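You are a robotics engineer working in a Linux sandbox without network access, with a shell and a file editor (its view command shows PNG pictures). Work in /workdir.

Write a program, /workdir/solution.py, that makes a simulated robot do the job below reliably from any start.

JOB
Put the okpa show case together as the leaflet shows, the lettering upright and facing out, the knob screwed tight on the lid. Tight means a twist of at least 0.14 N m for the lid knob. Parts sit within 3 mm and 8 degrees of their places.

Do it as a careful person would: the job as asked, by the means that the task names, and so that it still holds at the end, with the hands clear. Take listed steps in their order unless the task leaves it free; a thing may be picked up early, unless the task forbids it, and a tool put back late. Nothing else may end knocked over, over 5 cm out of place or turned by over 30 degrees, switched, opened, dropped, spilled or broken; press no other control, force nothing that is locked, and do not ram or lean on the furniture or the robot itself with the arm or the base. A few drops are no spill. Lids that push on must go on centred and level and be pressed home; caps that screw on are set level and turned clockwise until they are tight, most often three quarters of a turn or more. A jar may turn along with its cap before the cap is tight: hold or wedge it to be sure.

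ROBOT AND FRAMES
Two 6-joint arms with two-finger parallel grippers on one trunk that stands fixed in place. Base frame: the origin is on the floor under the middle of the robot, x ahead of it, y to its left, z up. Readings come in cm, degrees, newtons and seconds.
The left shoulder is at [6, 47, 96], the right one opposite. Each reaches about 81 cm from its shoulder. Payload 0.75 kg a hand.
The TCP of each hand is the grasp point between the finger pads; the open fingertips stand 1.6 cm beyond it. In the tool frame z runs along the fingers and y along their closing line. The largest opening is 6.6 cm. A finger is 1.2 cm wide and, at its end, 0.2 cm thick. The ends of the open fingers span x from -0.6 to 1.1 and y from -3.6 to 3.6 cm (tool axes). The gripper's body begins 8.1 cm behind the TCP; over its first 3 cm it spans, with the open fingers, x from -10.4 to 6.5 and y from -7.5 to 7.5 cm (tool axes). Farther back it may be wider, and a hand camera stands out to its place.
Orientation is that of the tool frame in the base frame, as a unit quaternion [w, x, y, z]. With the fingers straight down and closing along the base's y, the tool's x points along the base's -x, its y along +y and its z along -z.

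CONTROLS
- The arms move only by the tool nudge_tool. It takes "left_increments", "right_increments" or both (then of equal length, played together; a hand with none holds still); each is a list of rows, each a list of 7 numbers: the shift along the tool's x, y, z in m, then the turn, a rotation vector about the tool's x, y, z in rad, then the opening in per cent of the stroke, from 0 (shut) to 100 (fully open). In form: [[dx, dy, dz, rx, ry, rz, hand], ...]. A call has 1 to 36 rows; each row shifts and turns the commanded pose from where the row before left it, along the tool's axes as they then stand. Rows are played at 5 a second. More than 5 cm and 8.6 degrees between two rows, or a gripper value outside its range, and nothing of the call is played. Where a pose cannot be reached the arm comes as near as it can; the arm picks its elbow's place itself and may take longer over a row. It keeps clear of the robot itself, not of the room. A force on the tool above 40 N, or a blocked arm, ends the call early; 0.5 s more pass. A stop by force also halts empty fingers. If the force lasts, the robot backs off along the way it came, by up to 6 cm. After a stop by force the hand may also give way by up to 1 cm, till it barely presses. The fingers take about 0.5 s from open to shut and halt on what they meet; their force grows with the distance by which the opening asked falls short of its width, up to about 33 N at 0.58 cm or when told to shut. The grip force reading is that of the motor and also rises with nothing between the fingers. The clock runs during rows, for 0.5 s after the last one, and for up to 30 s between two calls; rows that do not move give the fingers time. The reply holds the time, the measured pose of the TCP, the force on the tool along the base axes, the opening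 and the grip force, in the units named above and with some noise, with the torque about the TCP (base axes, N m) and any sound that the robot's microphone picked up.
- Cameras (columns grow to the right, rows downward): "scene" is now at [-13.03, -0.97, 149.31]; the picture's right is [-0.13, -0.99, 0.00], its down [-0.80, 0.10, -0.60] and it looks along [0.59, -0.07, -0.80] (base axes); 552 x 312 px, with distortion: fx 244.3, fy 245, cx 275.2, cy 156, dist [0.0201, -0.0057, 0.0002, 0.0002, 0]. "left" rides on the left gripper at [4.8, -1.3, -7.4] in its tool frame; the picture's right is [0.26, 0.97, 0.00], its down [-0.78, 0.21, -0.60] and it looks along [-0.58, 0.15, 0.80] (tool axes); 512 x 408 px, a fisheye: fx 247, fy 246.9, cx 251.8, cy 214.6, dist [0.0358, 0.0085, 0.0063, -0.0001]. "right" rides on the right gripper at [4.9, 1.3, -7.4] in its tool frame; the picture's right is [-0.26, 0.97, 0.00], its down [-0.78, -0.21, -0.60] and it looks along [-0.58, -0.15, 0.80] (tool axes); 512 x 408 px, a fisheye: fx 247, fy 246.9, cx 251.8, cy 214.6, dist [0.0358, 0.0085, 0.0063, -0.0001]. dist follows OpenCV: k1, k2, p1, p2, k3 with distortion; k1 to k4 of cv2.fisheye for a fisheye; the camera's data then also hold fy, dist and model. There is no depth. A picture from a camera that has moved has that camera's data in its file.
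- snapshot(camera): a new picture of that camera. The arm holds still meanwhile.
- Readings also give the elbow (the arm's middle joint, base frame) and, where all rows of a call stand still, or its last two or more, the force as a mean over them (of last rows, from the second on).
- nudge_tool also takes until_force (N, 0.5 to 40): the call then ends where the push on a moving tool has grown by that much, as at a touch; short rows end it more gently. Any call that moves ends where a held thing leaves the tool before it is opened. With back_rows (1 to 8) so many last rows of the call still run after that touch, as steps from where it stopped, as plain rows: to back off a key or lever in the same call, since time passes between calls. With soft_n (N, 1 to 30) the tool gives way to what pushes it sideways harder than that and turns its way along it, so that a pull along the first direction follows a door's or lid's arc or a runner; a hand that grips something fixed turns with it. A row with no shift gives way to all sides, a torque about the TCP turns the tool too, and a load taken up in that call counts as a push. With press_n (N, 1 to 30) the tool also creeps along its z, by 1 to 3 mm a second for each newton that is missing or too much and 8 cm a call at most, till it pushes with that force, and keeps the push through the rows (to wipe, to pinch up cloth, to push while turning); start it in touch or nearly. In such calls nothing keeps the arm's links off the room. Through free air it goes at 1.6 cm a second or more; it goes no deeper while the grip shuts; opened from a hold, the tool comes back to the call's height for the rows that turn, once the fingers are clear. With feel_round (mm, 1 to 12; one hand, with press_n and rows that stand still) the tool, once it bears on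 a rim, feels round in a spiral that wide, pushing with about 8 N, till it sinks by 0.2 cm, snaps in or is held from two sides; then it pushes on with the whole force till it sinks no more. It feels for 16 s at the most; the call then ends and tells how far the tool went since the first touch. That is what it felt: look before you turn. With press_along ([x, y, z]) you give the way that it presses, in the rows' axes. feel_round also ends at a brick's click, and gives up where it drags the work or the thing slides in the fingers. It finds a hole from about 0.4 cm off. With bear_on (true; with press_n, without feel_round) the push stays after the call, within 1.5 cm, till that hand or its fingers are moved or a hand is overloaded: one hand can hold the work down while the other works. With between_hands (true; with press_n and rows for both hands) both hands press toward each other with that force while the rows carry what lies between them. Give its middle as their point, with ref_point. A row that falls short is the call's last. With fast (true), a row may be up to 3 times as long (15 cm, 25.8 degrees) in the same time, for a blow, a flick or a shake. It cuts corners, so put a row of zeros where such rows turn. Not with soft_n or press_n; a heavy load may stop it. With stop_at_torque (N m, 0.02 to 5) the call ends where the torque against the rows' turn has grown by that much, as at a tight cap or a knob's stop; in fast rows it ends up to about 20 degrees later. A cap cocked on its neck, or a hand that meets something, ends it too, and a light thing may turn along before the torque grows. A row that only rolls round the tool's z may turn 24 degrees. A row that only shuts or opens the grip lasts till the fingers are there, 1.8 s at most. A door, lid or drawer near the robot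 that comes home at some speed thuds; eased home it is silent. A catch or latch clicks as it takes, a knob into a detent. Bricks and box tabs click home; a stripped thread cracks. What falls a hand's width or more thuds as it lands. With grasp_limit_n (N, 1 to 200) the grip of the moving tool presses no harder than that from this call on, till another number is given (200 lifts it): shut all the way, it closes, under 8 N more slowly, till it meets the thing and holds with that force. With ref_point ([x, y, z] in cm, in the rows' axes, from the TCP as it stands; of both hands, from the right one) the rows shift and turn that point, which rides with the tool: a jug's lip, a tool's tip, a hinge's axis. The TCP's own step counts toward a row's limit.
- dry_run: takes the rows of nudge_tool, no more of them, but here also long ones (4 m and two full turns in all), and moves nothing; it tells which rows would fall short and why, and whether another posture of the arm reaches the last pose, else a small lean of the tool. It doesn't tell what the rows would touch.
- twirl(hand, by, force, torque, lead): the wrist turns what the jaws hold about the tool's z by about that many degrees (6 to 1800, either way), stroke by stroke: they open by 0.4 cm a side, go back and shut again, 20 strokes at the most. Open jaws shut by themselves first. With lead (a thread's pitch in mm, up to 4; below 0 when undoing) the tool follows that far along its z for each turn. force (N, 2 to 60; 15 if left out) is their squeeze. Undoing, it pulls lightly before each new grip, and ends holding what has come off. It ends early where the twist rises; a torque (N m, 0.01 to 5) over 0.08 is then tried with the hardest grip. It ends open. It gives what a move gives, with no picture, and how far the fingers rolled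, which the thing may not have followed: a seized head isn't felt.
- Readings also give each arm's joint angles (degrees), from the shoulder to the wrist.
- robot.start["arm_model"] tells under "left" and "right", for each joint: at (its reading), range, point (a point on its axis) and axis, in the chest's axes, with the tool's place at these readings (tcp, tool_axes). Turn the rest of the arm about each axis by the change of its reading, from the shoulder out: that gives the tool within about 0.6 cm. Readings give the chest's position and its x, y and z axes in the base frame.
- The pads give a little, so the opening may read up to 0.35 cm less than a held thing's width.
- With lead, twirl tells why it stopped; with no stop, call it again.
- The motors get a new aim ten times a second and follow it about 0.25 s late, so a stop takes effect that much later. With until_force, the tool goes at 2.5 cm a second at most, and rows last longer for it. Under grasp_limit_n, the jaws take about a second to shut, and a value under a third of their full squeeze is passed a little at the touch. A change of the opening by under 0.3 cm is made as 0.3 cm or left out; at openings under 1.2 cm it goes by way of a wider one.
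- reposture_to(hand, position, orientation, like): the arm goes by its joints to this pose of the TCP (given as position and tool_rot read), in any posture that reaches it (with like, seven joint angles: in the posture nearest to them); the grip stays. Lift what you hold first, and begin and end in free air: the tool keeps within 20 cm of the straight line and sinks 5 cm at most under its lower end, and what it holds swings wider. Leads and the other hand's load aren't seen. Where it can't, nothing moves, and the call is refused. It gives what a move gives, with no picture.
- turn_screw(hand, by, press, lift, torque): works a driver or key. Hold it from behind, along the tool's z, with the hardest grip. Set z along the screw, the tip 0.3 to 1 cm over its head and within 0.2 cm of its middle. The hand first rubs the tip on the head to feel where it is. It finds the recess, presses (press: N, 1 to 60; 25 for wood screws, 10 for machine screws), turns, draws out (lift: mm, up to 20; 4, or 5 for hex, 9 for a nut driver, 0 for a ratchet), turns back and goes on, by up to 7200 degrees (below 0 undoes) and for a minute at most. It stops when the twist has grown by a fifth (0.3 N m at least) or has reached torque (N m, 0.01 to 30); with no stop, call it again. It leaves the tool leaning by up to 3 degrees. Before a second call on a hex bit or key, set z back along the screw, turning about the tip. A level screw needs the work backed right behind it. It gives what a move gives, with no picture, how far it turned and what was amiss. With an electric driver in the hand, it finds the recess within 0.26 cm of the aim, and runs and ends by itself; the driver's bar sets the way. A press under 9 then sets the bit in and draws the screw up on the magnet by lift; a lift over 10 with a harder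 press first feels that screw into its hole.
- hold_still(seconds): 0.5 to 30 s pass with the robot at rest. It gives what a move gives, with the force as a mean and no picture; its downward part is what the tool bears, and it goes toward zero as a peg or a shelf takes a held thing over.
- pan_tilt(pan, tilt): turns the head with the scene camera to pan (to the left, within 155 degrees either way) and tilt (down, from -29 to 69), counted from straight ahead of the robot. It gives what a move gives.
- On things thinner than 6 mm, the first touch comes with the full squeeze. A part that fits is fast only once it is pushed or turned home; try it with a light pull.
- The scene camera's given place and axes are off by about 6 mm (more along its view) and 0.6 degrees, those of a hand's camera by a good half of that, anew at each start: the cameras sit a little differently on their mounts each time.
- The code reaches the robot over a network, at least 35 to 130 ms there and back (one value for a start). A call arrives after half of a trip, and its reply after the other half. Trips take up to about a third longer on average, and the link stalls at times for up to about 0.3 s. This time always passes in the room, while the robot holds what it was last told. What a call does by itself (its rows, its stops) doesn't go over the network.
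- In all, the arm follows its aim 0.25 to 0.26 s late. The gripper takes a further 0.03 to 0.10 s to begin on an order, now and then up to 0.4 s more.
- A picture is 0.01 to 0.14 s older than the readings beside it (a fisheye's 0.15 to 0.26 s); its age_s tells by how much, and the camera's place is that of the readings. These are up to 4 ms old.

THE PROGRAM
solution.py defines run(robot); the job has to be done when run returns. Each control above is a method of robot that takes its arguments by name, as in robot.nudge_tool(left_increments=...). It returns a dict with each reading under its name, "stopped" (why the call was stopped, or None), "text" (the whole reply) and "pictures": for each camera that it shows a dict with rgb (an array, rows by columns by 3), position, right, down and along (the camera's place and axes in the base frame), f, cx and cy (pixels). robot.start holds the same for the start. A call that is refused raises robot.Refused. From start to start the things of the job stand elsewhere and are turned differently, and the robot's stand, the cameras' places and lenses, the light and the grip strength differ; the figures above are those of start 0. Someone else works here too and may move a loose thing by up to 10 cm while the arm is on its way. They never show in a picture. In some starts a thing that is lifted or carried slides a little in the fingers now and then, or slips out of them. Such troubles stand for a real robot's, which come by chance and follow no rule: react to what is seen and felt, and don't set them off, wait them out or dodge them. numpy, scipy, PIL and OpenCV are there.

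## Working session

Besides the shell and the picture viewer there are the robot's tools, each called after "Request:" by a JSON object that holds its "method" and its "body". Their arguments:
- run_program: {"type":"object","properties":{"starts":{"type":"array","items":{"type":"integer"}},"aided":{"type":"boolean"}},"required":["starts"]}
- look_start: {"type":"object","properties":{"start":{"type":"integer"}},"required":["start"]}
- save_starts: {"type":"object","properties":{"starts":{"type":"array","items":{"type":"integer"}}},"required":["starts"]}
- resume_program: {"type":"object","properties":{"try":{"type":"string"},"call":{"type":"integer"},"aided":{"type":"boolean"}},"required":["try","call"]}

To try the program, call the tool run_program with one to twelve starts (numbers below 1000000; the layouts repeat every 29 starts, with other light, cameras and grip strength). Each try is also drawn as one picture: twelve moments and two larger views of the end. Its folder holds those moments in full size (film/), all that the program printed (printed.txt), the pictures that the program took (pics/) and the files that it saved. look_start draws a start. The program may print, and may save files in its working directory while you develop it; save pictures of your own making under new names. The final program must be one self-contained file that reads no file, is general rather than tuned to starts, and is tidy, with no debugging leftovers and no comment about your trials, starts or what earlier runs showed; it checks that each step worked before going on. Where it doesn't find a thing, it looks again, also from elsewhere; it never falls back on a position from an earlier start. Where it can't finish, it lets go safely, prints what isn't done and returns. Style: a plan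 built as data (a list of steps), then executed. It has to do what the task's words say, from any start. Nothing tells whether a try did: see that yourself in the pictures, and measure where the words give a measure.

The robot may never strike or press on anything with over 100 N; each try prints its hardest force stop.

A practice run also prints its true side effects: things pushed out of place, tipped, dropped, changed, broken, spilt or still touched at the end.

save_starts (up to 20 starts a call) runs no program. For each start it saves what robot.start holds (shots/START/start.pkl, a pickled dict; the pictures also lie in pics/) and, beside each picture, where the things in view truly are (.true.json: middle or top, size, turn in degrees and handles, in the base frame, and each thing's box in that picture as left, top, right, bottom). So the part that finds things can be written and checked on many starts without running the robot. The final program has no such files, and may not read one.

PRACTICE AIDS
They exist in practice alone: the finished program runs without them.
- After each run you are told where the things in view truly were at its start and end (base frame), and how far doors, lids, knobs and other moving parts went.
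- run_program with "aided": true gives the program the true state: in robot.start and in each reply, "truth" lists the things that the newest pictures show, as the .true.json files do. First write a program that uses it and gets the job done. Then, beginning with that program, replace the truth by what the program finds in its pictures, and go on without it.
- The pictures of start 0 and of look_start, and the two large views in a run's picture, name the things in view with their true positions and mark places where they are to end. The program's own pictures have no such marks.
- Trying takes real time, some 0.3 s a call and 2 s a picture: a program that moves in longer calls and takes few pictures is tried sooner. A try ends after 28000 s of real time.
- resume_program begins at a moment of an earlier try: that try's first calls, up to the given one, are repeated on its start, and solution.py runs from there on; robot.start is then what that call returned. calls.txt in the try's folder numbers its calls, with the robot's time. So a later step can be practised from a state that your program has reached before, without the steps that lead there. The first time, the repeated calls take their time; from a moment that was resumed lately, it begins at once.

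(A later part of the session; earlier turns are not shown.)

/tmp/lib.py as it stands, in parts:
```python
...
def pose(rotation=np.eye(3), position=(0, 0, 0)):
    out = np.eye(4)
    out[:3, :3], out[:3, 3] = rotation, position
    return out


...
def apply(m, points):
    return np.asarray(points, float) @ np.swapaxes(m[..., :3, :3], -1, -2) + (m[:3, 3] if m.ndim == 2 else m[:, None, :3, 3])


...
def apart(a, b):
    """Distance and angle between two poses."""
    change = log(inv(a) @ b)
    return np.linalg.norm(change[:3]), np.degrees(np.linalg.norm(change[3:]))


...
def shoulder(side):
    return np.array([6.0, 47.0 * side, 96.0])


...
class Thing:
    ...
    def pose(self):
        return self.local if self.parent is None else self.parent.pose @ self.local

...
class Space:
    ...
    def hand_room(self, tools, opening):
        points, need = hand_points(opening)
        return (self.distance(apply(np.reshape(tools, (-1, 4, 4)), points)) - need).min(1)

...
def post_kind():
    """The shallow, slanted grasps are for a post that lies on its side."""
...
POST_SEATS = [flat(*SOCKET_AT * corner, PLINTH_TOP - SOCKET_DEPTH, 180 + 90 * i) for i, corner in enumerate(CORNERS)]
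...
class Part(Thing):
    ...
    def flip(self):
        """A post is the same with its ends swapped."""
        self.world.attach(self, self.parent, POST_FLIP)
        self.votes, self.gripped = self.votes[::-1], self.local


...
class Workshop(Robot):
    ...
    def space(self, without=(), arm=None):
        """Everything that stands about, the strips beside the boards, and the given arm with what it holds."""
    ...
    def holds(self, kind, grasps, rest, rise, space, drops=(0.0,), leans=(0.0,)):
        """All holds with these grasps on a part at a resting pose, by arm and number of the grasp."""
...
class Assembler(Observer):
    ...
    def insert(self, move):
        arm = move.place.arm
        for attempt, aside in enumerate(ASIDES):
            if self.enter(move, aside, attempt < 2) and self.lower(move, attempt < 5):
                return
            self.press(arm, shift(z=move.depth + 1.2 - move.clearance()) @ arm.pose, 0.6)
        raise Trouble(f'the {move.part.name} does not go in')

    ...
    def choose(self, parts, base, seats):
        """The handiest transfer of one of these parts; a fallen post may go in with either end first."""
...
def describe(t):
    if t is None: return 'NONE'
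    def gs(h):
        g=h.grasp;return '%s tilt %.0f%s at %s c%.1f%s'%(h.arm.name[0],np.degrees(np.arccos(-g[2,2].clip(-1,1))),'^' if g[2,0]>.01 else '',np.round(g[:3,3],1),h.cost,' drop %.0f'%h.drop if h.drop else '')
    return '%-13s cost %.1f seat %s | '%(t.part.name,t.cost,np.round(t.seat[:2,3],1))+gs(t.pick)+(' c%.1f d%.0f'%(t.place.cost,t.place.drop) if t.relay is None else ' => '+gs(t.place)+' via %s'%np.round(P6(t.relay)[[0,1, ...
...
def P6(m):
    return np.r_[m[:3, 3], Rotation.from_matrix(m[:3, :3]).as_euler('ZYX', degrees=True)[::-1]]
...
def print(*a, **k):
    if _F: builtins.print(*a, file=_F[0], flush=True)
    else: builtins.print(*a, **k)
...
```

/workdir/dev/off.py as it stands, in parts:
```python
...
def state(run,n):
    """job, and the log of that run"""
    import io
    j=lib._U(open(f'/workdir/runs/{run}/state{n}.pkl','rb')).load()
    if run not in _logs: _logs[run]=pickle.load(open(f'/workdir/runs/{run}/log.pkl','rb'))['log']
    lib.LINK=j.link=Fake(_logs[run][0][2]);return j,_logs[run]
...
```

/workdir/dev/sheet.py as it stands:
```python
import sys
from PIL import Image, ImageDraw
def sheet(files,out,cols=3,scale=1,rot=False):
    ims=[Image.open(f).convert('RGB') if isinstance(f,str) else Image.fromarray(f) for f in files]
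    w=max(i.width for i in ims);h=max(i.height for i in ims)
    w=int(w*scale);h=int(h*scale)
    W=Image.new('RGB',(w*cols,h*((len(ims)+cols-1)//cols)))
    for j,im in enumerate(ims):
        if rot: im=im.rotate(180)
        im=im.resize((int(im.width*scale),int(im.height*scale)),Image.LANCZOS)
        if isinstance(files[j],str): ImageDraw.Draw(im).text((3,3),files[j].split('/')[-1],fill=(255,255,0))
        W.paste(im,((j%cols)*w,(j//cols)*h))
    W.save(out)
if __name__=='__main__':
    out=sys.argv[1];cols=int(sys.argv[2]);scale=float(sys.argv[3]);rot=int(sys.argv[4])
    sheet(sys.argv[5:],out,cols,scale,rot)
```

Request:
{"method": "run_program", "body": {"starts": [1,3,9,11,16,20], "aided": true}}

```text
start 1: the program ran to its end; ended at 667 s after 287 calls; force stops 0; side effects: none; picture: runs/023_start1/film.png
truly, at the start (base frame, cm): show case plinth middle [39.5, -6.9, 75.3], turned -180.0 degrees; corner post middle [55.3, 31.5, 82.6], turned 85.0 degrees; corner post middle [54.8, 25.5, 82.6], turned -95.0 degrees; corner post middle [54.2, 19.6, 82.6], turned 175.0 degrees; corner post middle [53.7, 13.6, 82.6], turned -5.0 degrees; top frame middle [36.4, 22.7, 75.8], turned -95.0 degrees; lettered pane middle [46.3, -36.5, 81.2], turned -93.0 degrees; short pane middle [50.0, -36.7, 81.2], turned -93.0 degrees; short pane middle [53.7, -36.9, 81.2], turned -93.0 degrees; long plain pane middle [57.4, -37.0, 81.2], turned -93.0 degrees; show case lid middle [35.0, -35.9, 76.8], turned -93.0 degrees; lid knob middle [36.4, 22.2, 76.1], turned 85.0 degrees; post board middle [41.9, 22.2, 75.3], turned -95.0 degrees; pane board middle [42.8, -36.3, 75.5], turned -93.0 degrees; show case leaflet middle [76.4, 2.2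, 87.3], turned -75.0 degrees
truly, at the end (base frame, cm): show case plinth middle [36.6, -6.5, 75.3], turned -180.0 degrees; corner post middle [25.1, -14.6, 82.3], turned 91.0 degrees; corner post middle [39.5, 5.3, 75.0], turned -90.0 degrees; corner post middle [48.1, 1.6, 82.3], turned -90.0 degrees; corner post middle [48.1, -14.4, 82.3], turned 91.0 degrees; top frame middle [36.4, 22.7, 75.8], turned -95.0 degrees; lettered pane middle [46.3, -36.5, 81.2], turned -93.0 degrees; short pane middle [50.0, -36.7, 81.2], turned -93.0 degrees; short pane middle [53.7, -36.9, 81.2], turned -93.0 degrees; long plain pane middle [57.4, -37.0, 81.2], turned -93.0 degrees; show case lid middle [35.0, -35.9, 76.8], turned -93.0 degrees; lid knob middle [36.4, 22.2, 76.1], turned 85.0 degrees; post board middle [41.9, 22.2, 75.3], turned -95.0 degrees; yellow t-shirt middle [60.0, 54.4, 77.5], its own corners (two of the hem, then the upper outer ends) [[59.5, 46.4, 74.2], [57.7, 53.9, 74.1], [69.8, 56.1, 74.1], [52.7, 48.4, 74.3]], the middle of its top edge [65.2, 63.6, 74.2], 17% lying open; pane board middle [42.8, -36.3, 75.5], turned -93.0 degrees; show case leaflet middle [76.4, 2.2, 87.3], turned -75.0 degrees
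58 stand post 1 in the pl - dropped for practice
119 stand post 2 in the pl - dropped for practice
174 stand post 3 in the pl - dropped for practice
190 stand post 3 in the pl - dropped for practice
271 stand post 4 in the pl - the post is not where it was
276 stand post 4 in the pl - the post that was dropped is not to be found
281 stand post 4 in the pl - the post that was dropped is not to be found
286 stand post 4 in the pl - the post that was dropped is not to be found
FAILED stand post 4 in the plinth

start 3: the program ran to its end; ended at 760 s after 278 calls; force stops 0; side effects: none; picture: runs/023_start3/film.png
truly, at the start (base frame, cm): show case plinth middle [45.9, -9.6, 75.3], turned -176.0 degrees; corner post middle [55.2, 31.3, 82.6], turned 95.0 degrees; corner post middle [55.8, 25.3, 82.6], turned -85.0 degrees; corner post middle [56.3, 19.3, 82.6], turned -175.0 degrees; corner post middle [56.9, 13.3, 82.6], turned 5.0 degrees; top frame middle [38.3, 19.1, 75.8], turned -85.0 degrees; lettered pane middle [46.2, -37.4, 81.2], turned -94.0 degrees; short pane middle [49.9, -37.6, 81.2], turned -94.0 degrees; short pane middle [53.6, -37.9, 81.2], turned -94.0 degrees; long plain pane middle [57.3, -38.2, 81.2], turned -94.0 degrees; show case lid middle [34.8, -36.5, 76.8], turned -94.0 degrees; lid knob middle [50.8, 32.5, 76.1], turned 2.0 degrees; post board middle [43.8, 19.6, 75.3], turned -85.0 degrees; pane board middle [42.6, -37.1, 75.5], turned -94.0 degrees
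truly, at the end (base frame, cm): show case plinth middle [36.9, -7.6, 75.3], turned 179.0 degrees; corner post middle [25.3, -15.5, 82.3], turned -1.0 degrees; corner post middle [61.6, -3.9, 75.0], turned -142.0 degrees; corner post middle [47.9, -7.5, 77.7], turned 179.0 degrees; corner post middle [48.3, -15.7, 82.3], turned 89.0 degrees; top frame middle [38.3, 19.1, 75.8], turned -85.0 degrees; lettered pane middle [46.2, -37.4, 81.2], turned -94.0 degrees; short pane middle [49.9, -37.6, 81.2], turned -94.0 degrees; short pane middle [53.6, -37.9, 81.2], turned -94.0 degrees; long plain pane middle [57.3, -38.2, 81.2], turned -94.0 degrees; show case lid middle [34.8, -36.5, 76.8], turned -94.0 degrees; lid knob middle [50.8, 32.6, 76.1], turned 2.0 degrees; pane board middle [42.6, -37.1, 75.5], turned -94.0 degrees; post board middle [43.7, 19.6, 75.3], turned -85.0 degrees; yellow t-shirt middle [60.0, 49.4, 77.5], its own corners (two of the hem, then the upper outer ends) [[59.5, 41.4, 74.2], [57.7, 48.9, 74.1], [69.8, 51.1, 74.1], [52.7, 43.4, 74.3]], the middle of its top edge [65.2, 58.6, 74.2], 17% lying open
60 stand post 1 in the pl - dropped for practice
77 stand post 1 in the pl - the post that was dropped is not to be found
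89 stand post 1 in the pl - no way to bring the post to its place
93 stand post 1 in the pl - no way to bring the post to its place
FAILED stand post 1 in the plinth
120 stand post 2 in the pl - dropped for practice
178 stand post 3 in the pl - dropped for practice
195 stand post 3 in the pl - the post that was dropped is not to be found
260 stand post 4 in the pl - dropped for practice
271 stand post 4 in the pl - no way to bring the post to its place
275 stand post 4 in the pl - no way to bring the post to its place
277 stand post 4 in the pl - no way to bring the post to its place
FAILED stand post 4 in the plinth

start 9: the program ran to its end; ended at 464 s after 162 calls; force stops 0; side effects: none; picture: runs/023_start9/film.png
truly, at the start (base frame, cm): show case plinth middle [46.5, 7.9, 75.3], turned 174.0 degrees; corner post middle [55.3, 50.0, 82.6], turned 90.0 degrees; corner post middle [55.3, 44.0, 82.6], turned -90.0 degrees; corner post middle [55.3, 38.0, 82.6], turned 180.0 degrees; corner post middle [55.3, 32.0, 82.6], turned 0.0 degrees; top frame middle [37.3, 39.6, 75.8], turned -90.0 degrees; lettered pane middle [46.8, -20.5, 81.2], turned -88.0 degrees; short pane middle [50.5, -20.4, 81.2], turned -88.0 degrees; short pane middle [54.2, -20.3, 81.2], turned -88.0 degrees; long plain pane middle [57.9, -20.2, 81.2], turned -88.0 degrees; show case lid middle [35.4, -20.9, 76.8], turned -88.0 degrees; lid knob middle [50.8, 49.3, 76.1], turned 14.0 degrees; post board middle [42.8, 39.5, 75.3], turned -90.0 degrees; pane board middle [43.2, -20.7, 75.5], turned -88.0 degrees; show case leaflet middle [74.3, 21.7, 87.3], turned -92.0 degrees
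truly, at the end (base frame, cm): show case plinth middle [38.1, 6.9, 75.3], turned -170.0 degrees; corner post middle [55.2, 10.2, 75.0], turned 179.0 degrees; corner post middle [46.0, -5.9, 77.9], turned -155.0 degrees; corner post middle [51.0, -5.8, 76.9], turned -91.0 degrees; corner post middle [57.2, -1.4, 76.5], turned -147.0 degrees; top frame middle [37.3, 39.6, 75.8], turned -90.0 degrees; lettered pane middle [46.7, -20.6, 81.2], turned -88.0 degrees; short pane middle [50.5, -22.5, 81.2], turned -88.0 degrees; short pane middle [54.2, -20.3, 81.2], turned -88.0 degrees; long plain pane middle [57.9, -20.2, 81.2], turned -88.0 degrees; show case lid middle [35.4, -20.9, 76.8], turned -88.0 degrees; lid knob middle [50.8, 49.3, 76.1], turned 14.0 degrees; post board middle [42.8, 39.5, 75.3], turned -90.0 degrees; pane board middle [43.2, -20.7, 75.5], turned -88.0 degrees
43 stand post 1 in the pl - dropped for practice
54 stand post 1 in the pl - no way to bring the post to its place
57 stand post 1 in the pl - no way to bring the post to its place
59 stand post 1 in the pl - no way to bring the post to its place
FAILED stand post 1 in the plinth
72 stand post 2 in the pl - dropped for practice
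89 stand post 2 in the pl - the post that was dropped is not to be found
100 stand post 2 in the pl - no way to bring the post to its place
104 stand post 2 in the pl - no way to bring the post to its place
FAILED stand post 2 in the plinth
114 stand post 3 in the pl - the post has shifted in the fingers
118 stand post 3 in the pl - dropped for practice
125 stand post 3 in the pl - the post is not where it was
130 stand post 3 in the pl - the post that was dropped is not to be found
FAILED stand post 3 in the plinth
144 stand post 4 in the pl - dropped for practice
155 stand post 4 in the pl - no way to bring the post to its place
159 stand post 4 in the pl - no way to bring the post to its place
161 stand post 4 in the pl - no way to bring the post to its place
FAILED stand post 4 in the plinth

start 11: the program ran to its end; ended at 447 s after 221 calls; force stops 0; side effects: case post2 on the floor; picture: runs/023_start11/film.png
truly, at the start (base frame, cm): show case plinth middle [47.4, 4.0, 75.3], turned -89.0 degrees; corner post middle [58.4, 46.8, 82.6], turned 95.0 degrees; corner post middle [58.9, 40.8, 82.6], turned -85.0 degrees; corner post middle [59.5, 34.8, 82.6], turned -175.0 degrees; corner post middle [60.0, 28.8, 82.6], turned 5.0 degrees; top frame middle [41.4, 34.8, 75.8], turned -85.0 degrees; lettered pane middle [50.9, -26.2, 81.2], turned -90.0 degrees; short pane middle [54.6, -26.2, 81.2], turned -90.0 degrees; short pane middle [58.3, -26.2, 81.2], turned -90.0 degrees; long plain pane middle [62.0, -26.2, 81.2], turned -90.0 degrees; show case lid middle [39.5, -26.2, 76.8], turned -90.0 degrees; lid knob middle [41.4, 34.3, 76.1], turned 95.0 degrees; pane board middle [47.3, -26.2, 75.5], turned -90.0 degrees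; yellow t-shirt middle [65.0, 64.4, 77.5], its own corners (two of the hem, then the upper outer ends) [[64.5, 56.4, 74.2], [62.7, 63.9, 74.1], [74.8, 66.1, 74.1], [57.7, 58.4, 74.3]], the middle of its top edge [70.2, 73.6, 74.2], 17% lying open
truly, at the end (base frame, cm): show case plinth middle [39.2, 5.7, 75.3], turned -89.0 degrees; corner post middle [47.4, -5.7, 82.3], turned -179.0 degrees; corner post middle [62.7, 34.3, 77.4], turned -91.0 degrees; corner post middle [12.9, -16.9, 1.0], turned 128.0 degrees; corner post middle [31.4, -6.0, 82.3], turned 1.0 degrees; top frame middle [41.4, 34.8, 75.8], turned -85.0 degrees; lettered pane middle [50.9, -26.2, 81.2], turned -90.0 degrees; short pane middle [54.6, -26.2, 81.2], turned -90.0 degrees; short pane middle [58.3, -26.2, 81.2], turned -90.0 degrees; long plain pane middle [62.0, -26.2, 81.2], turned -90.0 degrees; show case lid middle [39.5, -26.2, 76.8], turned -90.0 degrees; lid knob middle [41.4, 34.3, 76.1], turned 95.0 degrees; post board middle [46.9, 35.3, 75.3], turned -85.0 degrees; pane board middle [47.3, -26.2, 75.5], turned -90.0 degrees
42 stand post 1 in the pl - dropped for practice
132 stand post 2 in the pl - dropped for practice
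137 stand post 2 in the pl - the post that was dropped is not to be found
142 stand post 2 in the pl - the post that was dropped is not to be found
147 stand post 2 in the pl - the post that was dropped is not to be found
FAILED stand post 2 in the plinth
161 stand post 3 in the pl - dropped for practice
166 stand post 3 in the pl - the post has shifted in the fingers
204 stand post 4 in the pl - dropped for practice
215 stand post 4 in the pl - no way to bring the post to its place
218 stand post 4 in the pl - no way to bring the post to its place
220 stand post 4 in the pl - no way to bring the post to its place
FAILED stand post 4 in the plinth

start 16: the program ran to its end; ended at 173 s after 66 calls; force stops 0; side effects: case post0 is still touched; picture: runs/023_start16/film.png
truly, at the start (base frame, cm): show case plinth middle [40.5, 2.4, 75.3], turned 14.0 degrees; corner post middle [55.3, 45.9, 82.6], turned 92.0 degrees; corner post middle [55.5, 39.9, 82.6], turned -88.0 degrees; corner post middle [55.8, 33.9, 82.6], turned -178.0 degrees; corner post middle [56.0, 27.9, 82.6], turned 2.0 degrees; top frame middle [37.7, 34.7, 75.8], turned -88.0 degrees; lettered pane middle [46.1, -25.5, 81.2], turned -90.0 degrees; short pane middle [49.8, -25.5, 81.2], turned -90.0 degrees; short pane middle [53.5, -25.5, 81.2], turned -90.0 degrees; long plain pane middle [57.2, -25.5, 81.2], turned -90.0 degrees; show case lid middle [34.7, -25.5, 76.8], turned -90.0 degrees; lid knob middle [56.4, 22.0, 76.1], turned 31.0 degrees; yellow t-shirt middle [60.0, 64.4, 77.5], its own corners (two of the hem, then the upper outer ends) [[59.5, 56.3, 74.2], [57.7, 63.9, 74.1], [69.8, 66.0, 74.1], [52.7, 58.3, 74.3]], the middle of its top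 edge [65.3, 73.6, 74.2], 17% lying open; pane board middle [42.5, -25.5, 75.5], turned -90.0 degrees
truly, at the end (base frame, cm): show case plinth middle [38.4, 5.8, 75.3], turned 13.0 degrees; corner post middle [54.9, 31.9, 83.3], turned 59.0 degrees; corner post middle [55.5, 39.9, 82.6], turned -88.0 degrees; corner post middle [56.7, 34.0, 82.7], turned -178.0 degrees; corner post middle [56.0, 27.0, 82.7], turned 2.0 degrees; top frame middle [37.7, 34.7, 75.8], turned -88.0 degrees; lettered pane middle [46.1, -25.5, 81.2], turned -90.0 degrees; short pane middle [49.8, -25.5, 81.2], turned -90.0 degrees; short pane middle [53.5, -25.5, 81.2], turned -90.0 degrees; long plain pane middle [57.2, -25.5, 81.2], turned -90.0 degrees; show case lid middle [34.7, -25.5, 76.8], turned -90.0 degrees; lid knob middle [56.4, 22.0, 76.1], turned 31.0 degrees; post board middle [43.2, 34.9, 75.3], turned -88.0 degrees; yellow t-shirt middle [60.0, 64.4, 77.5], its own corners (two of the hem, then the upper outer ends) [[59.5, 56.3, 74.2], [57.7, 63.9, 74.1], [69.8, 66.0, 74.1], [52.7, 58.3, 74.3]], the middle of its top edge [65.3, 73.6, 74.2], 17% lying open; show case leaflet middle [77.2, 15.0, 87.3], turned -93.0 degrees; pane board middle [42.5, -25.5, 75.5], turned -90.0 degrees
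42 stand post 1 in the pl - dropped for practice
63 stand post 1 in the pl - no clear way for the left arm
64 stand post 1 in the pl - no clear way for the left arm
65 stand post 1 in the pl - no clear way for the left arm
FAILED stand post 1 in the plinth

start 20: the program ran to its end; ended at 778 s after 261 calls; force stops 0; side effects: case post3 is still touched; picture: runs/023_start20/film.png
truly, at the start (base frame, cm): show case plinth middle [44.6, 1.2, 75.3], turned 22.0 degrees; corner post middle [58.3, 42.6, 82.6], turned 93.0 degrees; corner post middle [58.6, 36.6, 82.6], turned -87.0 degrees; corner post middle [58.9, 30.6, 82.6], turned -177.0 degrees; corner post middle [59.2, 24.6, 82.6], turned 3.0 degrees; top frame middle [40.8, 31.2, 75.8], turned -87.0 degrees; lettered pane middle [50.8, -29.9, 81.2], turned -88.0 degrees; short pane middle [54.5, -29.8, 81.2], turned -88.0 degrees; short pane middle [58.2, -29.7, 81.2], turned -88.0 degrees; long plain pane middle [61.9, -29.6, 81.2], turned -88.0 degrees; show case lid middle [38.5, -26.9, 76.8], turned 101.0 degrees; lid knob middle [40.8, 30.7, 76.1], turned 93.0 degrees; pane board middle [47.2, -30.0, 75.5], turned -88.0 degrees; yellow t-shirt middle [65.0, 59.4, 77.5], its own corners (two of the hem, then the upper outer ends) [[64.5, 51.3, 74.2], [62.7, 58.9, 74.1], [74.8, 61.0, 74.1], [57.7, 53.3, 74.3]], the middle of its top edge [70.3, 68.6, 74.2], 17% lying open; post board middle [46.3, 31.5, 75.3], turned -87.0 degrees
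truly, at the end (base frame, cm): show case plinth middle [42.0, 5.2, 75.3], turned 6.0 degrees; corner post middle [55.8, 41.3, 77.7], turned -111.0 degrees; corner post middle [52.7, 14.3, 82.3], turned -174.0 degrees; corner post middle [54.2, -1.6, 82.3], turned -173.0 degrees; corner post middle [25.1, -4.5, 79.2], turned -10.0 degrees; top frame middle [40.8, 31.2, 75.8], turned -87.0 degrees; lettered pane middle [50.8, -29.9, 81.2], turned -88.0 degrees; short pane middle [54.5, -29.8, 81.2], turned -88.0 degrees; short pane middle [58.2, -29.7, 81.2], turned -88.0 degrees; long plain pane middle [61.9, -29.6, 81.2], turned -88.0 degrees; show case lid middle [38.5, -26.9, 76.8], turned 101.0 degrees; lid knob middle [40.8, 30.7, 76.1], turned 93.0 degrees; post board middle [46.3, 31.5, 75.3], turned -87.0 degrees; show case leaflet middle [78.7, 7.7, 87.3], turned -95.0 degrees; yellow t-shirt middle [65.0, 59.4, 77.5], its own corners (two of the hem, then the upper outer ends) [[64.5, 51.3, 74.2], [62.7, 58.9, 74.1], [74.8, 61.0, 74.1], [57.7, 53.3, 74.3]], the middle of its top edge [70.3, 68.6, 74.2], 17% lying open; pane board middle [47.2, -30.0, 75.5], turned -88.0 degrees
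42 stand post 1 in the pl - dropped for practice
97 stand post 2 in the pl - dropped for practice
108 stand post 2 in the pl - no way to bring the post to its place
111 stand post 2 in the pl - no way to bring the post to its place
113 stand post 2 in the pl - no way to bring the post to its place
FAILED stand post 2 in the plinth
126 stand post 3 in the pl - dropped for practice
148 stand post 3 in the pl - the post that was dropped is not to be found
171 stand post 3 in the pl - the post that was dropped is not to be found
225 stand post 4 in the pl - dropped for practice
236 stand post 4 in the pl - the post that was dropped is not to be found
248 stand post 4 in the pl - the post that was dropped is not to be found
260 stand post 4 in the pl - the post that was dropped is not to be found
FAILED stand post 4 in the plinth
```

```bash
cd /workdir && for s in 1 3 9 11 16 20; do echo "=== $s"; grep -E "DROP|TROUBLE|pinned|DONE.*post|^post" runs/023_start$s/dev.txt | sed -E "s/ +/ /g; s/'fit', //; s/'//g" | grep -v dropping | cut -c1-170; done
```

```text
=== 1
post cost 5.5 seat [11.5 -8. ] | l tilt 60^ at [-0.9 0. 8. ] c0.4 => r tilt 10 at [ 0. 0. 12.3] c0.2 via [ 37. -9. -100.]
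DROP 57 post [ 43.12 -18.5 96.89 -0.06 -0.24 90. ]
 pinned 70.7 [ 43.14 -18.5 7.88] [-0. 0. 1.] [3. 2.] [([43.3, -18.0, 81.7], 90.0, 0)]
post cost 0.0 seat [11.5 -8. ] | r tilt 0 at [ 0. 0. 10.5] c0.0 c0.0 d0
DONE 105 stand post 1 in the plinth cpu 84
post cost 0.9 seat [-11.5 -8. ] | l tilt 30 at [ 0. 0. 12.3] c0.2 c0.0 d0
DROP 118 post [40.26 -0.42 82.16 2.29 0.15 32.33]
 pinned 56.9 [37.35 8.81 3.65] [-0.41 0.91 0.01] [3. 3.] [([37.5, 9.3, 77.7], 24.0, 89)]
post cost 2.3 seat [-11.5 -8. ] | r tilt 50 at [ 0. 0. 12.3] c0.3 c0.4 d0
DONE 160 stand post 2 in the plinth cpu 129
post cost 0.8 seat [11.5 8. ] | l tilt 30 at [ 0. 0. 12.3] c0.2 c0.0 d0
DROP 173 post [ 48.22 4.9 81.31 -3.52 -1.41 -167.47]
post cost 0.9 seat [11.5 8. ] | l tilt 20^ at [ 0. 0. 10.5] c0.2 c0.2 d0
DROP 189 post [ 48.08 1.4 80.02 -0.35 -0.17 179.62]
 pinned 38.8 [47.99 -5.97 3.63] [ 0.01 1. -0. ] [3. 2.] [([25.1, -14.6, 82.3], 91.0, 180), ([39.5, 5.3, 75.0], -90.0, 90), ([48.1, -5.4, 77.6], 180.0, 90)]
post cost 6.9 seat [11.5 8. ] | l tilt 50 at [-0.8 0. 12.9] c0.4 => r tilt 60 at [0. 0. 7.5] c0.0 via [ 44. -9. -60.]
DONE 266 stand post 3 in the plinth cpu 209
post cost 0.0 seat [-11.5 8. ] | l tilt 0 at [ 0. 0. 10.5] c0.0 c0.0 d0
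TROUBLE 271 [carry_out, fetch, grab, approach, miss]
TROUBLE 276 [survey, retrace]
TROUBLE 281 [survey, retrace]
TROUBLE 286 [survey, retrace]
=== 3
post cost 5.0 seat [11.5 -8. ] | l tilt 60^ at [ 0.9 -0. 8. ] c0.1 => r tilt 10 at [ 0. 0. 12.3] c0.0 via [37. -9. 80.]
DROP 59 post [ 42.68 -15.58 89.67 -0.01 0.06 89.27]
 pinned 19.1 [ 42.64 -15.48 10.19] [-0.01 0.01 1. ] [1. 0.] [([48.3, -7.2, 77.6], 179.0, 91)]
 pinned -1.6 [ 53.43 -13.86 2.56] [ 0.97 0.11 -0.23] [1. 1.] [([48.3, -7.2, 77.6], 179.0, 91)]
TROUBLE 77 [survey, retrace]
 pinned 52.7 [48.14 -7.31 3.64] [ 0.82 0.57 -0.02] [3. 3.] [([48.3, -7.2, 77.6], 179.0, 91)]
TROUBLE 89 [fit]
TROUBLE 93 [fit]
post cost 5.0 seat [11.5 -8. ] | l tilt 70 at [0. 0. 7.5] c0.2 => r tilt 10 at [ 0. 0. 12.3] c0.1 via [ 37. -9. -100.]
DROP 119 post [ 48.27 -19.3 86.1 0.21 -0.12 88.72]
 pinned 74.4 [ 48.31 -19.26 7.84] [-0. 0. 1.] [3. 1.] [([48.3, -7.2, 77.6], 179.0, 91), ([48.5, -19.1, 81.7], 90.0, 0)]
post cost 0.0 seat [11.5 -8. ] | r tilt 0 at [ 0. 0. 10.5] c0.0 c0.0 d0
DONE 163 stand post 2 in the plinth cpu 162
post cost 0.9 seat [-11.5 -8. ] | l tilt 30 at [ 0. 0. 12.3] c0.2 c0.0 d0
DROP 177 post [47.31 14.34 83.38 3.65 -0.57 65.97]
 pinned -1.4 [52.29 16.99 3.62] [0.53 0.85 0.02] [1. 2.] [([44.6, 5.3, 77.7], -90.0, 90), ([48.3, -7.2, 77.6], 179.0, 91)]
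 pinned -0.6 [50.77 17.14 3.7 ] [ 0.8 0.6 -0. ] [2. 2.] [([44.6, 5.3, 77.7], -90.0, 90), ([48.3, -7.2, 77.6], 179.0, 91)]
TROUBLE 195 [survey, retrace]
 pinned 61.6 [44.59 5.37 3.68] [0.35 0.94 0.01] [2. 1.] [([44.6, 5.3, 77.7], -90.0, 90), ([48.3, -7.2, 77.6], 179.0, 91)]
post cost 2.8 seat [-11.5 -8. ] | r tilt 50 at [ 0. 0. 10.5] c1.2 c0.0 d0
DONE 245 stand post 3 in the plinth cpu 253
post cost 0.6 seat [11.5 8. ] | l tilt 30 at [ 0. 0. 10.5] c0.0 c0.0 d0
DROP 259 post [ 53.32 5.53 83.79 -0.51 -10.26 -138.35]
 pinned 47.2 [61.53 -4.05 0.95] [-0.4 0.92 0. ] [3. 2.] [([61.6, -3.9, 75.0], -142.0, 90), ([47.9, -7.5, 77.7], 179.0, 91)]
TROUBLE 271 [fit]
TROUBLE 275 [fit]
TROUBLE 277 [fit]
=== 9
post cost 0.6 seat [11.5 -8. ] | l tilt 30 at [ 0. 0. 10.5] c0.0 c0.0 d0
DROP 42 post [46.57 6.51 83.32 -2.35 -2.32 74.06]
 pinned 56.4 [55. 9.91 0.95] [-0. 1. 0.01] [3. 2.] [([55.1, 10.2, 75.0], 180.0, 90)]
TROUBLE 54 [fit]
TROUBLE 57 [fit]
TROUBLE 59 [fit]
post cost 0.9 seat [11.5 -8. ] | l tilt 30 at [ 0. 0. 12.3] c0.2 c0.0 d0
DROP 71 post [ 50.71 2.94 80.73 1.09 -0.23 102.77]
 pinned 5.1 [50.2 1.81 10.62] [-0.01 0. 1. ] [1. 1.] [([55.1, 10.2, 75.0], 180.0, 90), ([51.1, -5.7, 76.9], -80.0, 98)]
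 pinned -1.1 [56.53 2. 2.61] [ 0.92 0.31 -0.22] [1. 1.] [([55.1, 10.2, 75.0], 180.0, 90), ([51.1, -5.7, 76.9], -80.0, 98)]
TROUBLE 89 [survey, retrace]
 pinned 60.6 [50.83 -6.1 2.91] [0.04 0.99 0.13] [2. 3.] [([55.1, 10.2, 75.0], 180.0, 90), ([51.1, -5.7, 76.9], -80.0, 98)]
TROUBLE 100 [fit]
TROUBLE 104 [fit]
post cost 0.9 seat [11.5 -8. ] | l tilt 30 at [ 0. 0. 12.3] c0.2 c0.0 d0
TROUBLE 114 [carry_out, fetch, as_planned]
post cost 0.1 seat [11.5 -8. ] | l tilt 30 at [-0.1 -0. 13.6] c0.0 c0.1 d0
DROP 117 post [ 40.23 4.55 81.21 13.48 -17.83 132.09]
post cost 1.3 seat [11.5 -8. ] | l tilt 30^ at [ 0. 0. 12.3] c0.4 c0.0 d0
TROUBLE 125 [carry_out, fetch, grab, approach, miss]
TROUBLE 130 [survey, retrace]
post cost 1.2 seat [11.5 -8. ] | l tilt 40 at [ 0. 0. 10.5] c0.0 c0.2 d0
DROP 143 post [ 51.93 9.06 82.4 21.77 -25.67 43.4 ]
 pinned 45.8 [57.09 -1.76 2.54] [-0.49 0.86 0.17] [2. 1.] [([55.2, 10.2, 75.0], 179.0, 90), ([46.0, -5.9, 77.9], -155.0, 90), ([51.0, -5.8, 76.9], -91.0, 98), ([57.2, -1.
TROUBLE 155 [fit]
TROUBLE 159 [fit]
TROUBLE 161 [fit]
=== 11
post cost 1.2 seat [11.5 8. ] | l tilt 40 at [ 0. 0. 12.3] c0.0 c0.1 d0
DROP 41 post [49.31 28.59 85.3 18.23 -9.07 91.72]
 pinned 43.9 [60.78 21.68 1.74] [-0.93 0.35 0.07] [3. 3.] [([60.6, 21.2, 75.7], 95.0, 94)]
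post cost 7.3 seat [11.5 8. ] | l tilt 60 at [-0. -0.9 12.8] c0.3 => r tilt 60 at [0. 0. 7.5] c0.0 via [ 44. -9. -160.]
DONE 116 stand post 1 in the plinth cpu 64
post cost 0.2 seat [11.5 -8. ] | l tilt 10 at [ 0. 0. 12.3] c0.0 c0.0 d0
DROP 131 post [39.25 1.85 82.53 3.81 1.87 42.08]
TROUBLE 137 [survey, retrace]
TROUBLE 142 [survey, retrace]
TROUBLE 147 [survey, retrace]
post cost 0.1 seat [11.5 -8. ] | l tilt 10 at [ 0. 0. 10.5] c0.0 c0.0 d0
DROP 160 post [34.16 -5.29 80.58 -0.86 -1.39 -0.1 ]
post cost 0.0 seat [11.5 -8. ] | l tilt 10 at [-0. -0. 10.6] c0.0 c0.0 d0
TROUBLE 166 [carry_out, bring, as_planned]
post cost 0.3 seat [11.5 -8. ] | l tilt 11 at [ 0. -0.7 13.8] c0.0 c0.3 d0
DONE 189 stand post 3 in the plinth cpu 93
post cost 0.0 seat [-11.5 8. ] | l tilt 0 at [ 0. 0. 10.5] c0.0 c0.0 d0
DROP 203 post [ 51.56 28.48 81.67 0.03 -3.02 -130.97]
 pinned 64.4 [62.73 34.7 3.41] [-0.95 0.02 0.32] [2. 3.] [([47.4, -5.7, 82.3], -179.0, 180), ([62.7, 34.3, 77.4], -91.0, 109)]
TROUBLE 215 [fit]
TROUBLE 218 [fit]
TROUBLE 220 [fit]
=== 16
post cost 0.6 seat [11.5 -8. ] | l tilt 30 at [ 0. 0. 10.5] c0.0 c0.0 d0
DROP 41 post [ 46.24 38.2 85.57 22.44 -12.68 104.1 ]
 pinned 24.6 [51.3 34.5 3.76] [-0.86 0.51 0. ] [3. 2.] [([54.6, 31.7, 77.7], 59.0, 90), ([56.7, 34.0, 82.7], -178.0, 8), ([56.0, 27.0, 82.7], 2.0, 8)]
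post cost 5.5 seat [11.5 -8. ] | l tilt 70 at [ 0.9 -0. 10.8] c0.7 c0.8 d0
TROUBLE 63 [carry_out, bring, travel, drive]
post cost 1.0 seat [11.5 -8. ] | l tilt 75 at [ 1.4 0. 11.4] c0.0 c1.0 d0
TROUBLE 64 [carry_out, bring, travel, drive]
post cost 1.0 seat [11.5 -8. ] | l tilt 75 at [ 1.4 0. 11.4] c0.0 c1.0 d0
TROUBLE 65 [carry_out, bring, travel, drive]
=== 20
post cost 2.3 seat [11.5 -8. ] | l tilt 50 at [ 0. 0. 10.5] c0.7 c0.0 d0
DROP 41 post [ 41.07 7.67 88.08 64.97 -39.64 145.01]
 pinned 43.9 [61.04 11.22 1.03] [-0.56 0.83 -0. ] [3. 2.] [([60.9, 10.8, 75.0], 33.0, 90)]
post cost 6.6 seat [11.5 -8. ] | l tilt 80 at [ 1. -0. 12.5] c1.1 c0.4 d0
DONE 83 stand post 1 in the plinth cpu 52
post cost 0.1 seat [11.5 8. ] | l tilt 10 at [ 0. 0. 10.5] c0.0 c0.0 d0
DROP 96 post [ 45.95 47.23 89.8 3.36 -21.77 154.62]
 pinned 58.6 [55.64 41.68 3.78] [-0.87 0.49 -0. ] [3. 3.] [([55.8, 41.2, 77.7], -99.0, 90), ([54.1, -1.7, 82.3], -174.0, 180)]
TROUBLE 108 [fit]
TROUBLE 111 [fit]
TROUBLE 113 [fit]
post cost 0.1 seat [11.5 8. ] | l tilt 10 at [ 0. 0. 10.5] c0.0 c0.0 d0
DROP 125 post [ 54.85 29.47 81.5 -2.39 0.81 -120.34]
 pinned 11.2 [54.87 29.49 6.81] [-0. 0. 1.] [3. 2.] [([55.8, 41.2, 77.7], -100.0, 90), ([54.1, -1.7, 82.3], -174.0, 180)]
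 pinned 19.0 [54.83 29.39 6.53] [-0. 0. 1.] [3. 1.] [([55.8, 41.2, 77.7], -100.0, 90), ([54.1, -1.7, 82.3], -174.0, 180)]
 pinned -2.9 [57.28 38.14 3.71] [0.51 0.86 0. ] [0. 1.] [([55.8, 41.2, 77.7], -100.0, 90), ([54.1, -1.7, 82.3], -174.0, 180)]
TROUBLE 148 [survey, retrace]
 pinned 10.1 [54.84 29.45 6.76] [-0. 0. 1.] [3. 2.] [([55.8, 41.2, 77.7], -100.0, 90), ([54.1, -1.7, 82.3], -174.0, 180)]
 pinned 0.0 [62.14 43.93 3.22] [ 0.77 0.56 -0.29] [0. 0.] [([55.8, 41.3, 77.7], -95.0, 90), ([58.7, 33.1, 77.7], -37.0, 90), ([54.1, -1.7, 82.3], -174.0, 180)]
 pinned -2.1 [56.87 39.31 3.66] [0.36 0.93 0.01] [0. 1.] [([55.8, 41.3, 77.7], -95.0, 90), ([58.7, 33.1, 77.7], -37.0, 90), ([54.1, -1.7, 82.3], -174.0, 180)]
TROUBLE 171 [survey, retrace]
 pinned 60.2 [58.59 33.55 3.73] [0.99 0.17 0. ] [3. 2.] [([55.8, 41.3, 77.7], -95.0, 90), ([58.7, 33.1, 77.7], -37.0, 90), ([54.1, -1.7, 82.3], -174.0, 180)]
post cost 8.2 seat [11.5 8. ] | l tilt 90 at [ 1. -0. 12.3] c1.1 c1.0 d0
DONE 211 stand post 3 in the plinth cpu 264
post cost 0.1 seat [-11.5 -8. ] | l tilt 10 at [ 0. 0. 10.5] c0.0 c0.0 d0
DROP 224 post [32.1 -3.33 85.11 -0.07 -0.77 5.21]
 pinned 4.7 [28.84 -2.38 6.07] [ 0. -0.02 1. ] [1. 1.] [([55.8, 41.3, 77.7], -111.0, 90), ([54.2, -1.7, 82.3], -173.0, 180), ([25.1, -4.5, 79.3], -12.0, 74)]
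TROUBLE 236 [survey, retrace]
 pinned -2.0 [26.61 -4.98 2.74] [-0.97 0.03 -0.25] [0. 1.] [([55.8, 41.3, 77.7], -111.0, 90), ([54.2, -1.7, 82.3], -173.0, 180), ([25.1, -4.5, 79.3], -12.0, 74)]
TROUBLE 248 [survey, retrace]
 pinned 7.0 [25.1 -5.04 2.33] [-0.97 -0.05 -0.25] [1. 3.] [([55.8, 41.3, 77.7], -111.0, 90), ([54.2, -1.7, 82.3], -173.0, 180), ([25.1, -4.5, 79.2], -11.0, 74)]
TROUBLE 260 [survey, retrace]
```

```bash
cd /workdir && cat > dev/r3.py <<'P'
import sys;sys.path.insert(0,'/workdir/dev')
from off import *
import time
lib.VERBOSE=0
for spec in sys.argv[1:]:
    run,n=spec.split(':');j,log=state(run,int(n));p=[p for p in j.posts if p.fallen][0];print('==',spec,apply(p.pose,7.75*Z),p.pose[:3,2],'plinth',P6(j.plinth.pose)[[0,1,5]],'leaflet',P6(j.leaflet.pose)[[0,1,5]])
    p.kind=post_kind()
    for f in (0,1):
        sp=j.space([p]);k=p.kind
        picks=j.holds(k,k.grasps,p.pose,p.rise+1,sp)
        free=[g for g,_ in k.grasps if sp.hand_room([p.pose@g],k.opening)[0]>0]
        print(' free',len(free),[(round(np.degrees(np.arccos(-g[2,2]))),round(g[2,3])) for g in free][:8],'picks',[(a.name[0],round(np.degrees(np.arccos(-h.grasp[2,2]))),round(h.grasp[2,3]),round(h.cost,1)) for (a,i),h in picks.items()][:8])
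        p.flip()
    if len(sys.argv)>1:
        free=[place for place in POST_SEATS if all(q.seat is None or q.parent is not j.plinth or apart(place,q.seat)[0]>1 for q in j.parts)]
        place=max(free,key=lambda place:np.linalg.norm((j.plinth.pose@place)[:3,3]-shoulder(1)));t=time.time()
        print('  ',describe(j.choose([p],j.plinth,[place])),'%.0fs'%(time.time()-t))
P
export OMP_NUM_THREADS=1; python3 dev/r3.py 023_start3:89 023_start3:271 023_start9:54 023_start9:100 023_start9:155 023_start11:215 023_start20:108 | sed 's/np.float64//g' | cut -c1-330
```

```text
== 023_start3:89 [48.14 -7.31 77.65] [ 0.82  0.57 -0.02] plinth [36.74 -7.56 -1.02] leaflet [ 66.82 -15.42   0.  ]
 free 31 [(60, 12), (70, 12), (50, 13), (50, 13), (60, 13), (60, 13), (70, 13), (70, 13)] picks [('r', 90, 8, (0.7))]
 free 29 [(50, 13), (50, 13), (60, 13), (60, 13), (70, 13), (70, 13), (80, 12), (80, 12)] picks [('r', 60, 13, (1.2)), ('r', 70, 13, (1.3)), ('r', 70, 13, (0.6)), ('r', 80, 12, (1.9)), ('r', 80, 12, (0.5)), ('r', 90, 12, (0.4)), ('r', 60, 11, (1.0)), ('r', 70, 11, (1.4))]
   NONE 1s
== 023_start3:271 [61.53 -4.05 75.  ] [-0.4   0.92  0.  ] plinth [36.8  -7.49 -0.92] leaflet [ 66.85 -15.35   0.  ]
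 free 21 [(60, 13), (70, 13), (70, 13), (80, 12), (80, 12), (90, 12), (90, 12), (60, 11)] picks []
 free 14 [(80, 12), (80, 12), (90, 12), (90, 12), (80, 11), (80, 11), (90, 10), (90, 10)] picks []
   NONE 1s
== 023_start9:54 [55.    9.91 74.9 ] [-0.    1.    0.01] plinth [37.95  6.69  9.84] leaflet [63.21 21.06 -2.1 ]
 free 19 [(70, 13), (80, 12), (80, 12), (90, 12), (90, 12), (70, 11), (70, 11), (80, 11)] picks [('l', 60, 13, (0.5)), ('l', 70, 13, (0.4)), ('l', 80, 12, (0.4)), ('l', 80, 12, (0.5)), ('l', 90, 12, (1.5)), ('l', 90, 12, (1.5)), ('l', 60, 11, (0.5)), ('l', 70, 11, (0.4))]
 free 15 [(80, 12), (80, 12), (90, 12), (90, 12), (80, 11), (80, 11), (90, 10), (90, 10)] picks []
   NONE 2s
== 023_start9:100 [50.83 -6.1  76.77] [0.04 0.99 0.13] plinth [37.89  6.67  9.74] leaflet [63.16 20.99 -2.1 ]
 free 40 [(40, 12), (50, 12), (60, 12), (70, 12), (50, 13), (60, 13), (60, 13), (70, 13)] picks []
 free 0 [] picks []
   NONE 1s
== 023_start9:155 [57.09 -1.76 76.37] [-0.49  0.86  0.17] plinth [37.85  6.68  9.72] leaflet [63.12 20.99 -2.1 ]
 free 50 [(40, 12), (50, 12), (50, 12), (60, 12), (60, 12), (70, 12), (70, 12), (50, 13)] picks [('l', 40, 12, (0.6)), ('l', 40, 12, (0.4)), ('l', 50, 12, (1.1)), ('l', 50, 12, (1.3)), ('l', 50, 13, (0.6)), ('l', 50, 13, (0.6)), ('l', 40, 10, (1.3)), ('l', 40, 10, (1.1))]
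 free 4 [(80, 8), (80, 8), (90, 8), (90, 8)] picks []
   NONE 1s
== 023_start11:215 [62.73 34.7  77.46] [-0.95  0.02  0.32] plinth [ 39.41   5.84 -88.58] leaflet [67.72  5.85  0.  ]
 free 50 [(20, 12), (20, 12), (30, 12), (30, 12), (40, 12), (40, 12), (50, 12), (50, 12)] picks [('l', 40, 12, (1.2)), ('l', 40, 12, (1.4)), ('l', 50, 12, (1.3)), ('l', 50, 12, (0.6)), ('l', 60, 12, (0.5)), ('l', 70, 12, (0.5)), ('l', 50, 13, (0.9)), ('l', 50, 13, (0.0))]
 free 14 [(90, 12), (90, 12), (80, 11), (80, 11), (90, 10), (90, 10), (60, 8), (60, 8)] picks []
   NONE 1s
== 023_start20:108 [55.65 41.68 77.66] [-0.87  0.49 -0.  ] plinth [41.93  5.5   5.62] leaflet [69.66  8.86 -5.9 ]
 free 7 [(80, 12), (90, 12), (70, 10), (70, 11), (70, 11), (60, 8), (60, 8)] picks [('l', 80, 12, (0.2)), ('l', 90, 12, (0.5)), ('l', 70, 10, (0.4)), ('l', 70, 11, (0.3)), ('l', 60, 8, (0.9))]
 free 0 [] picks []
   NONE 1s
```

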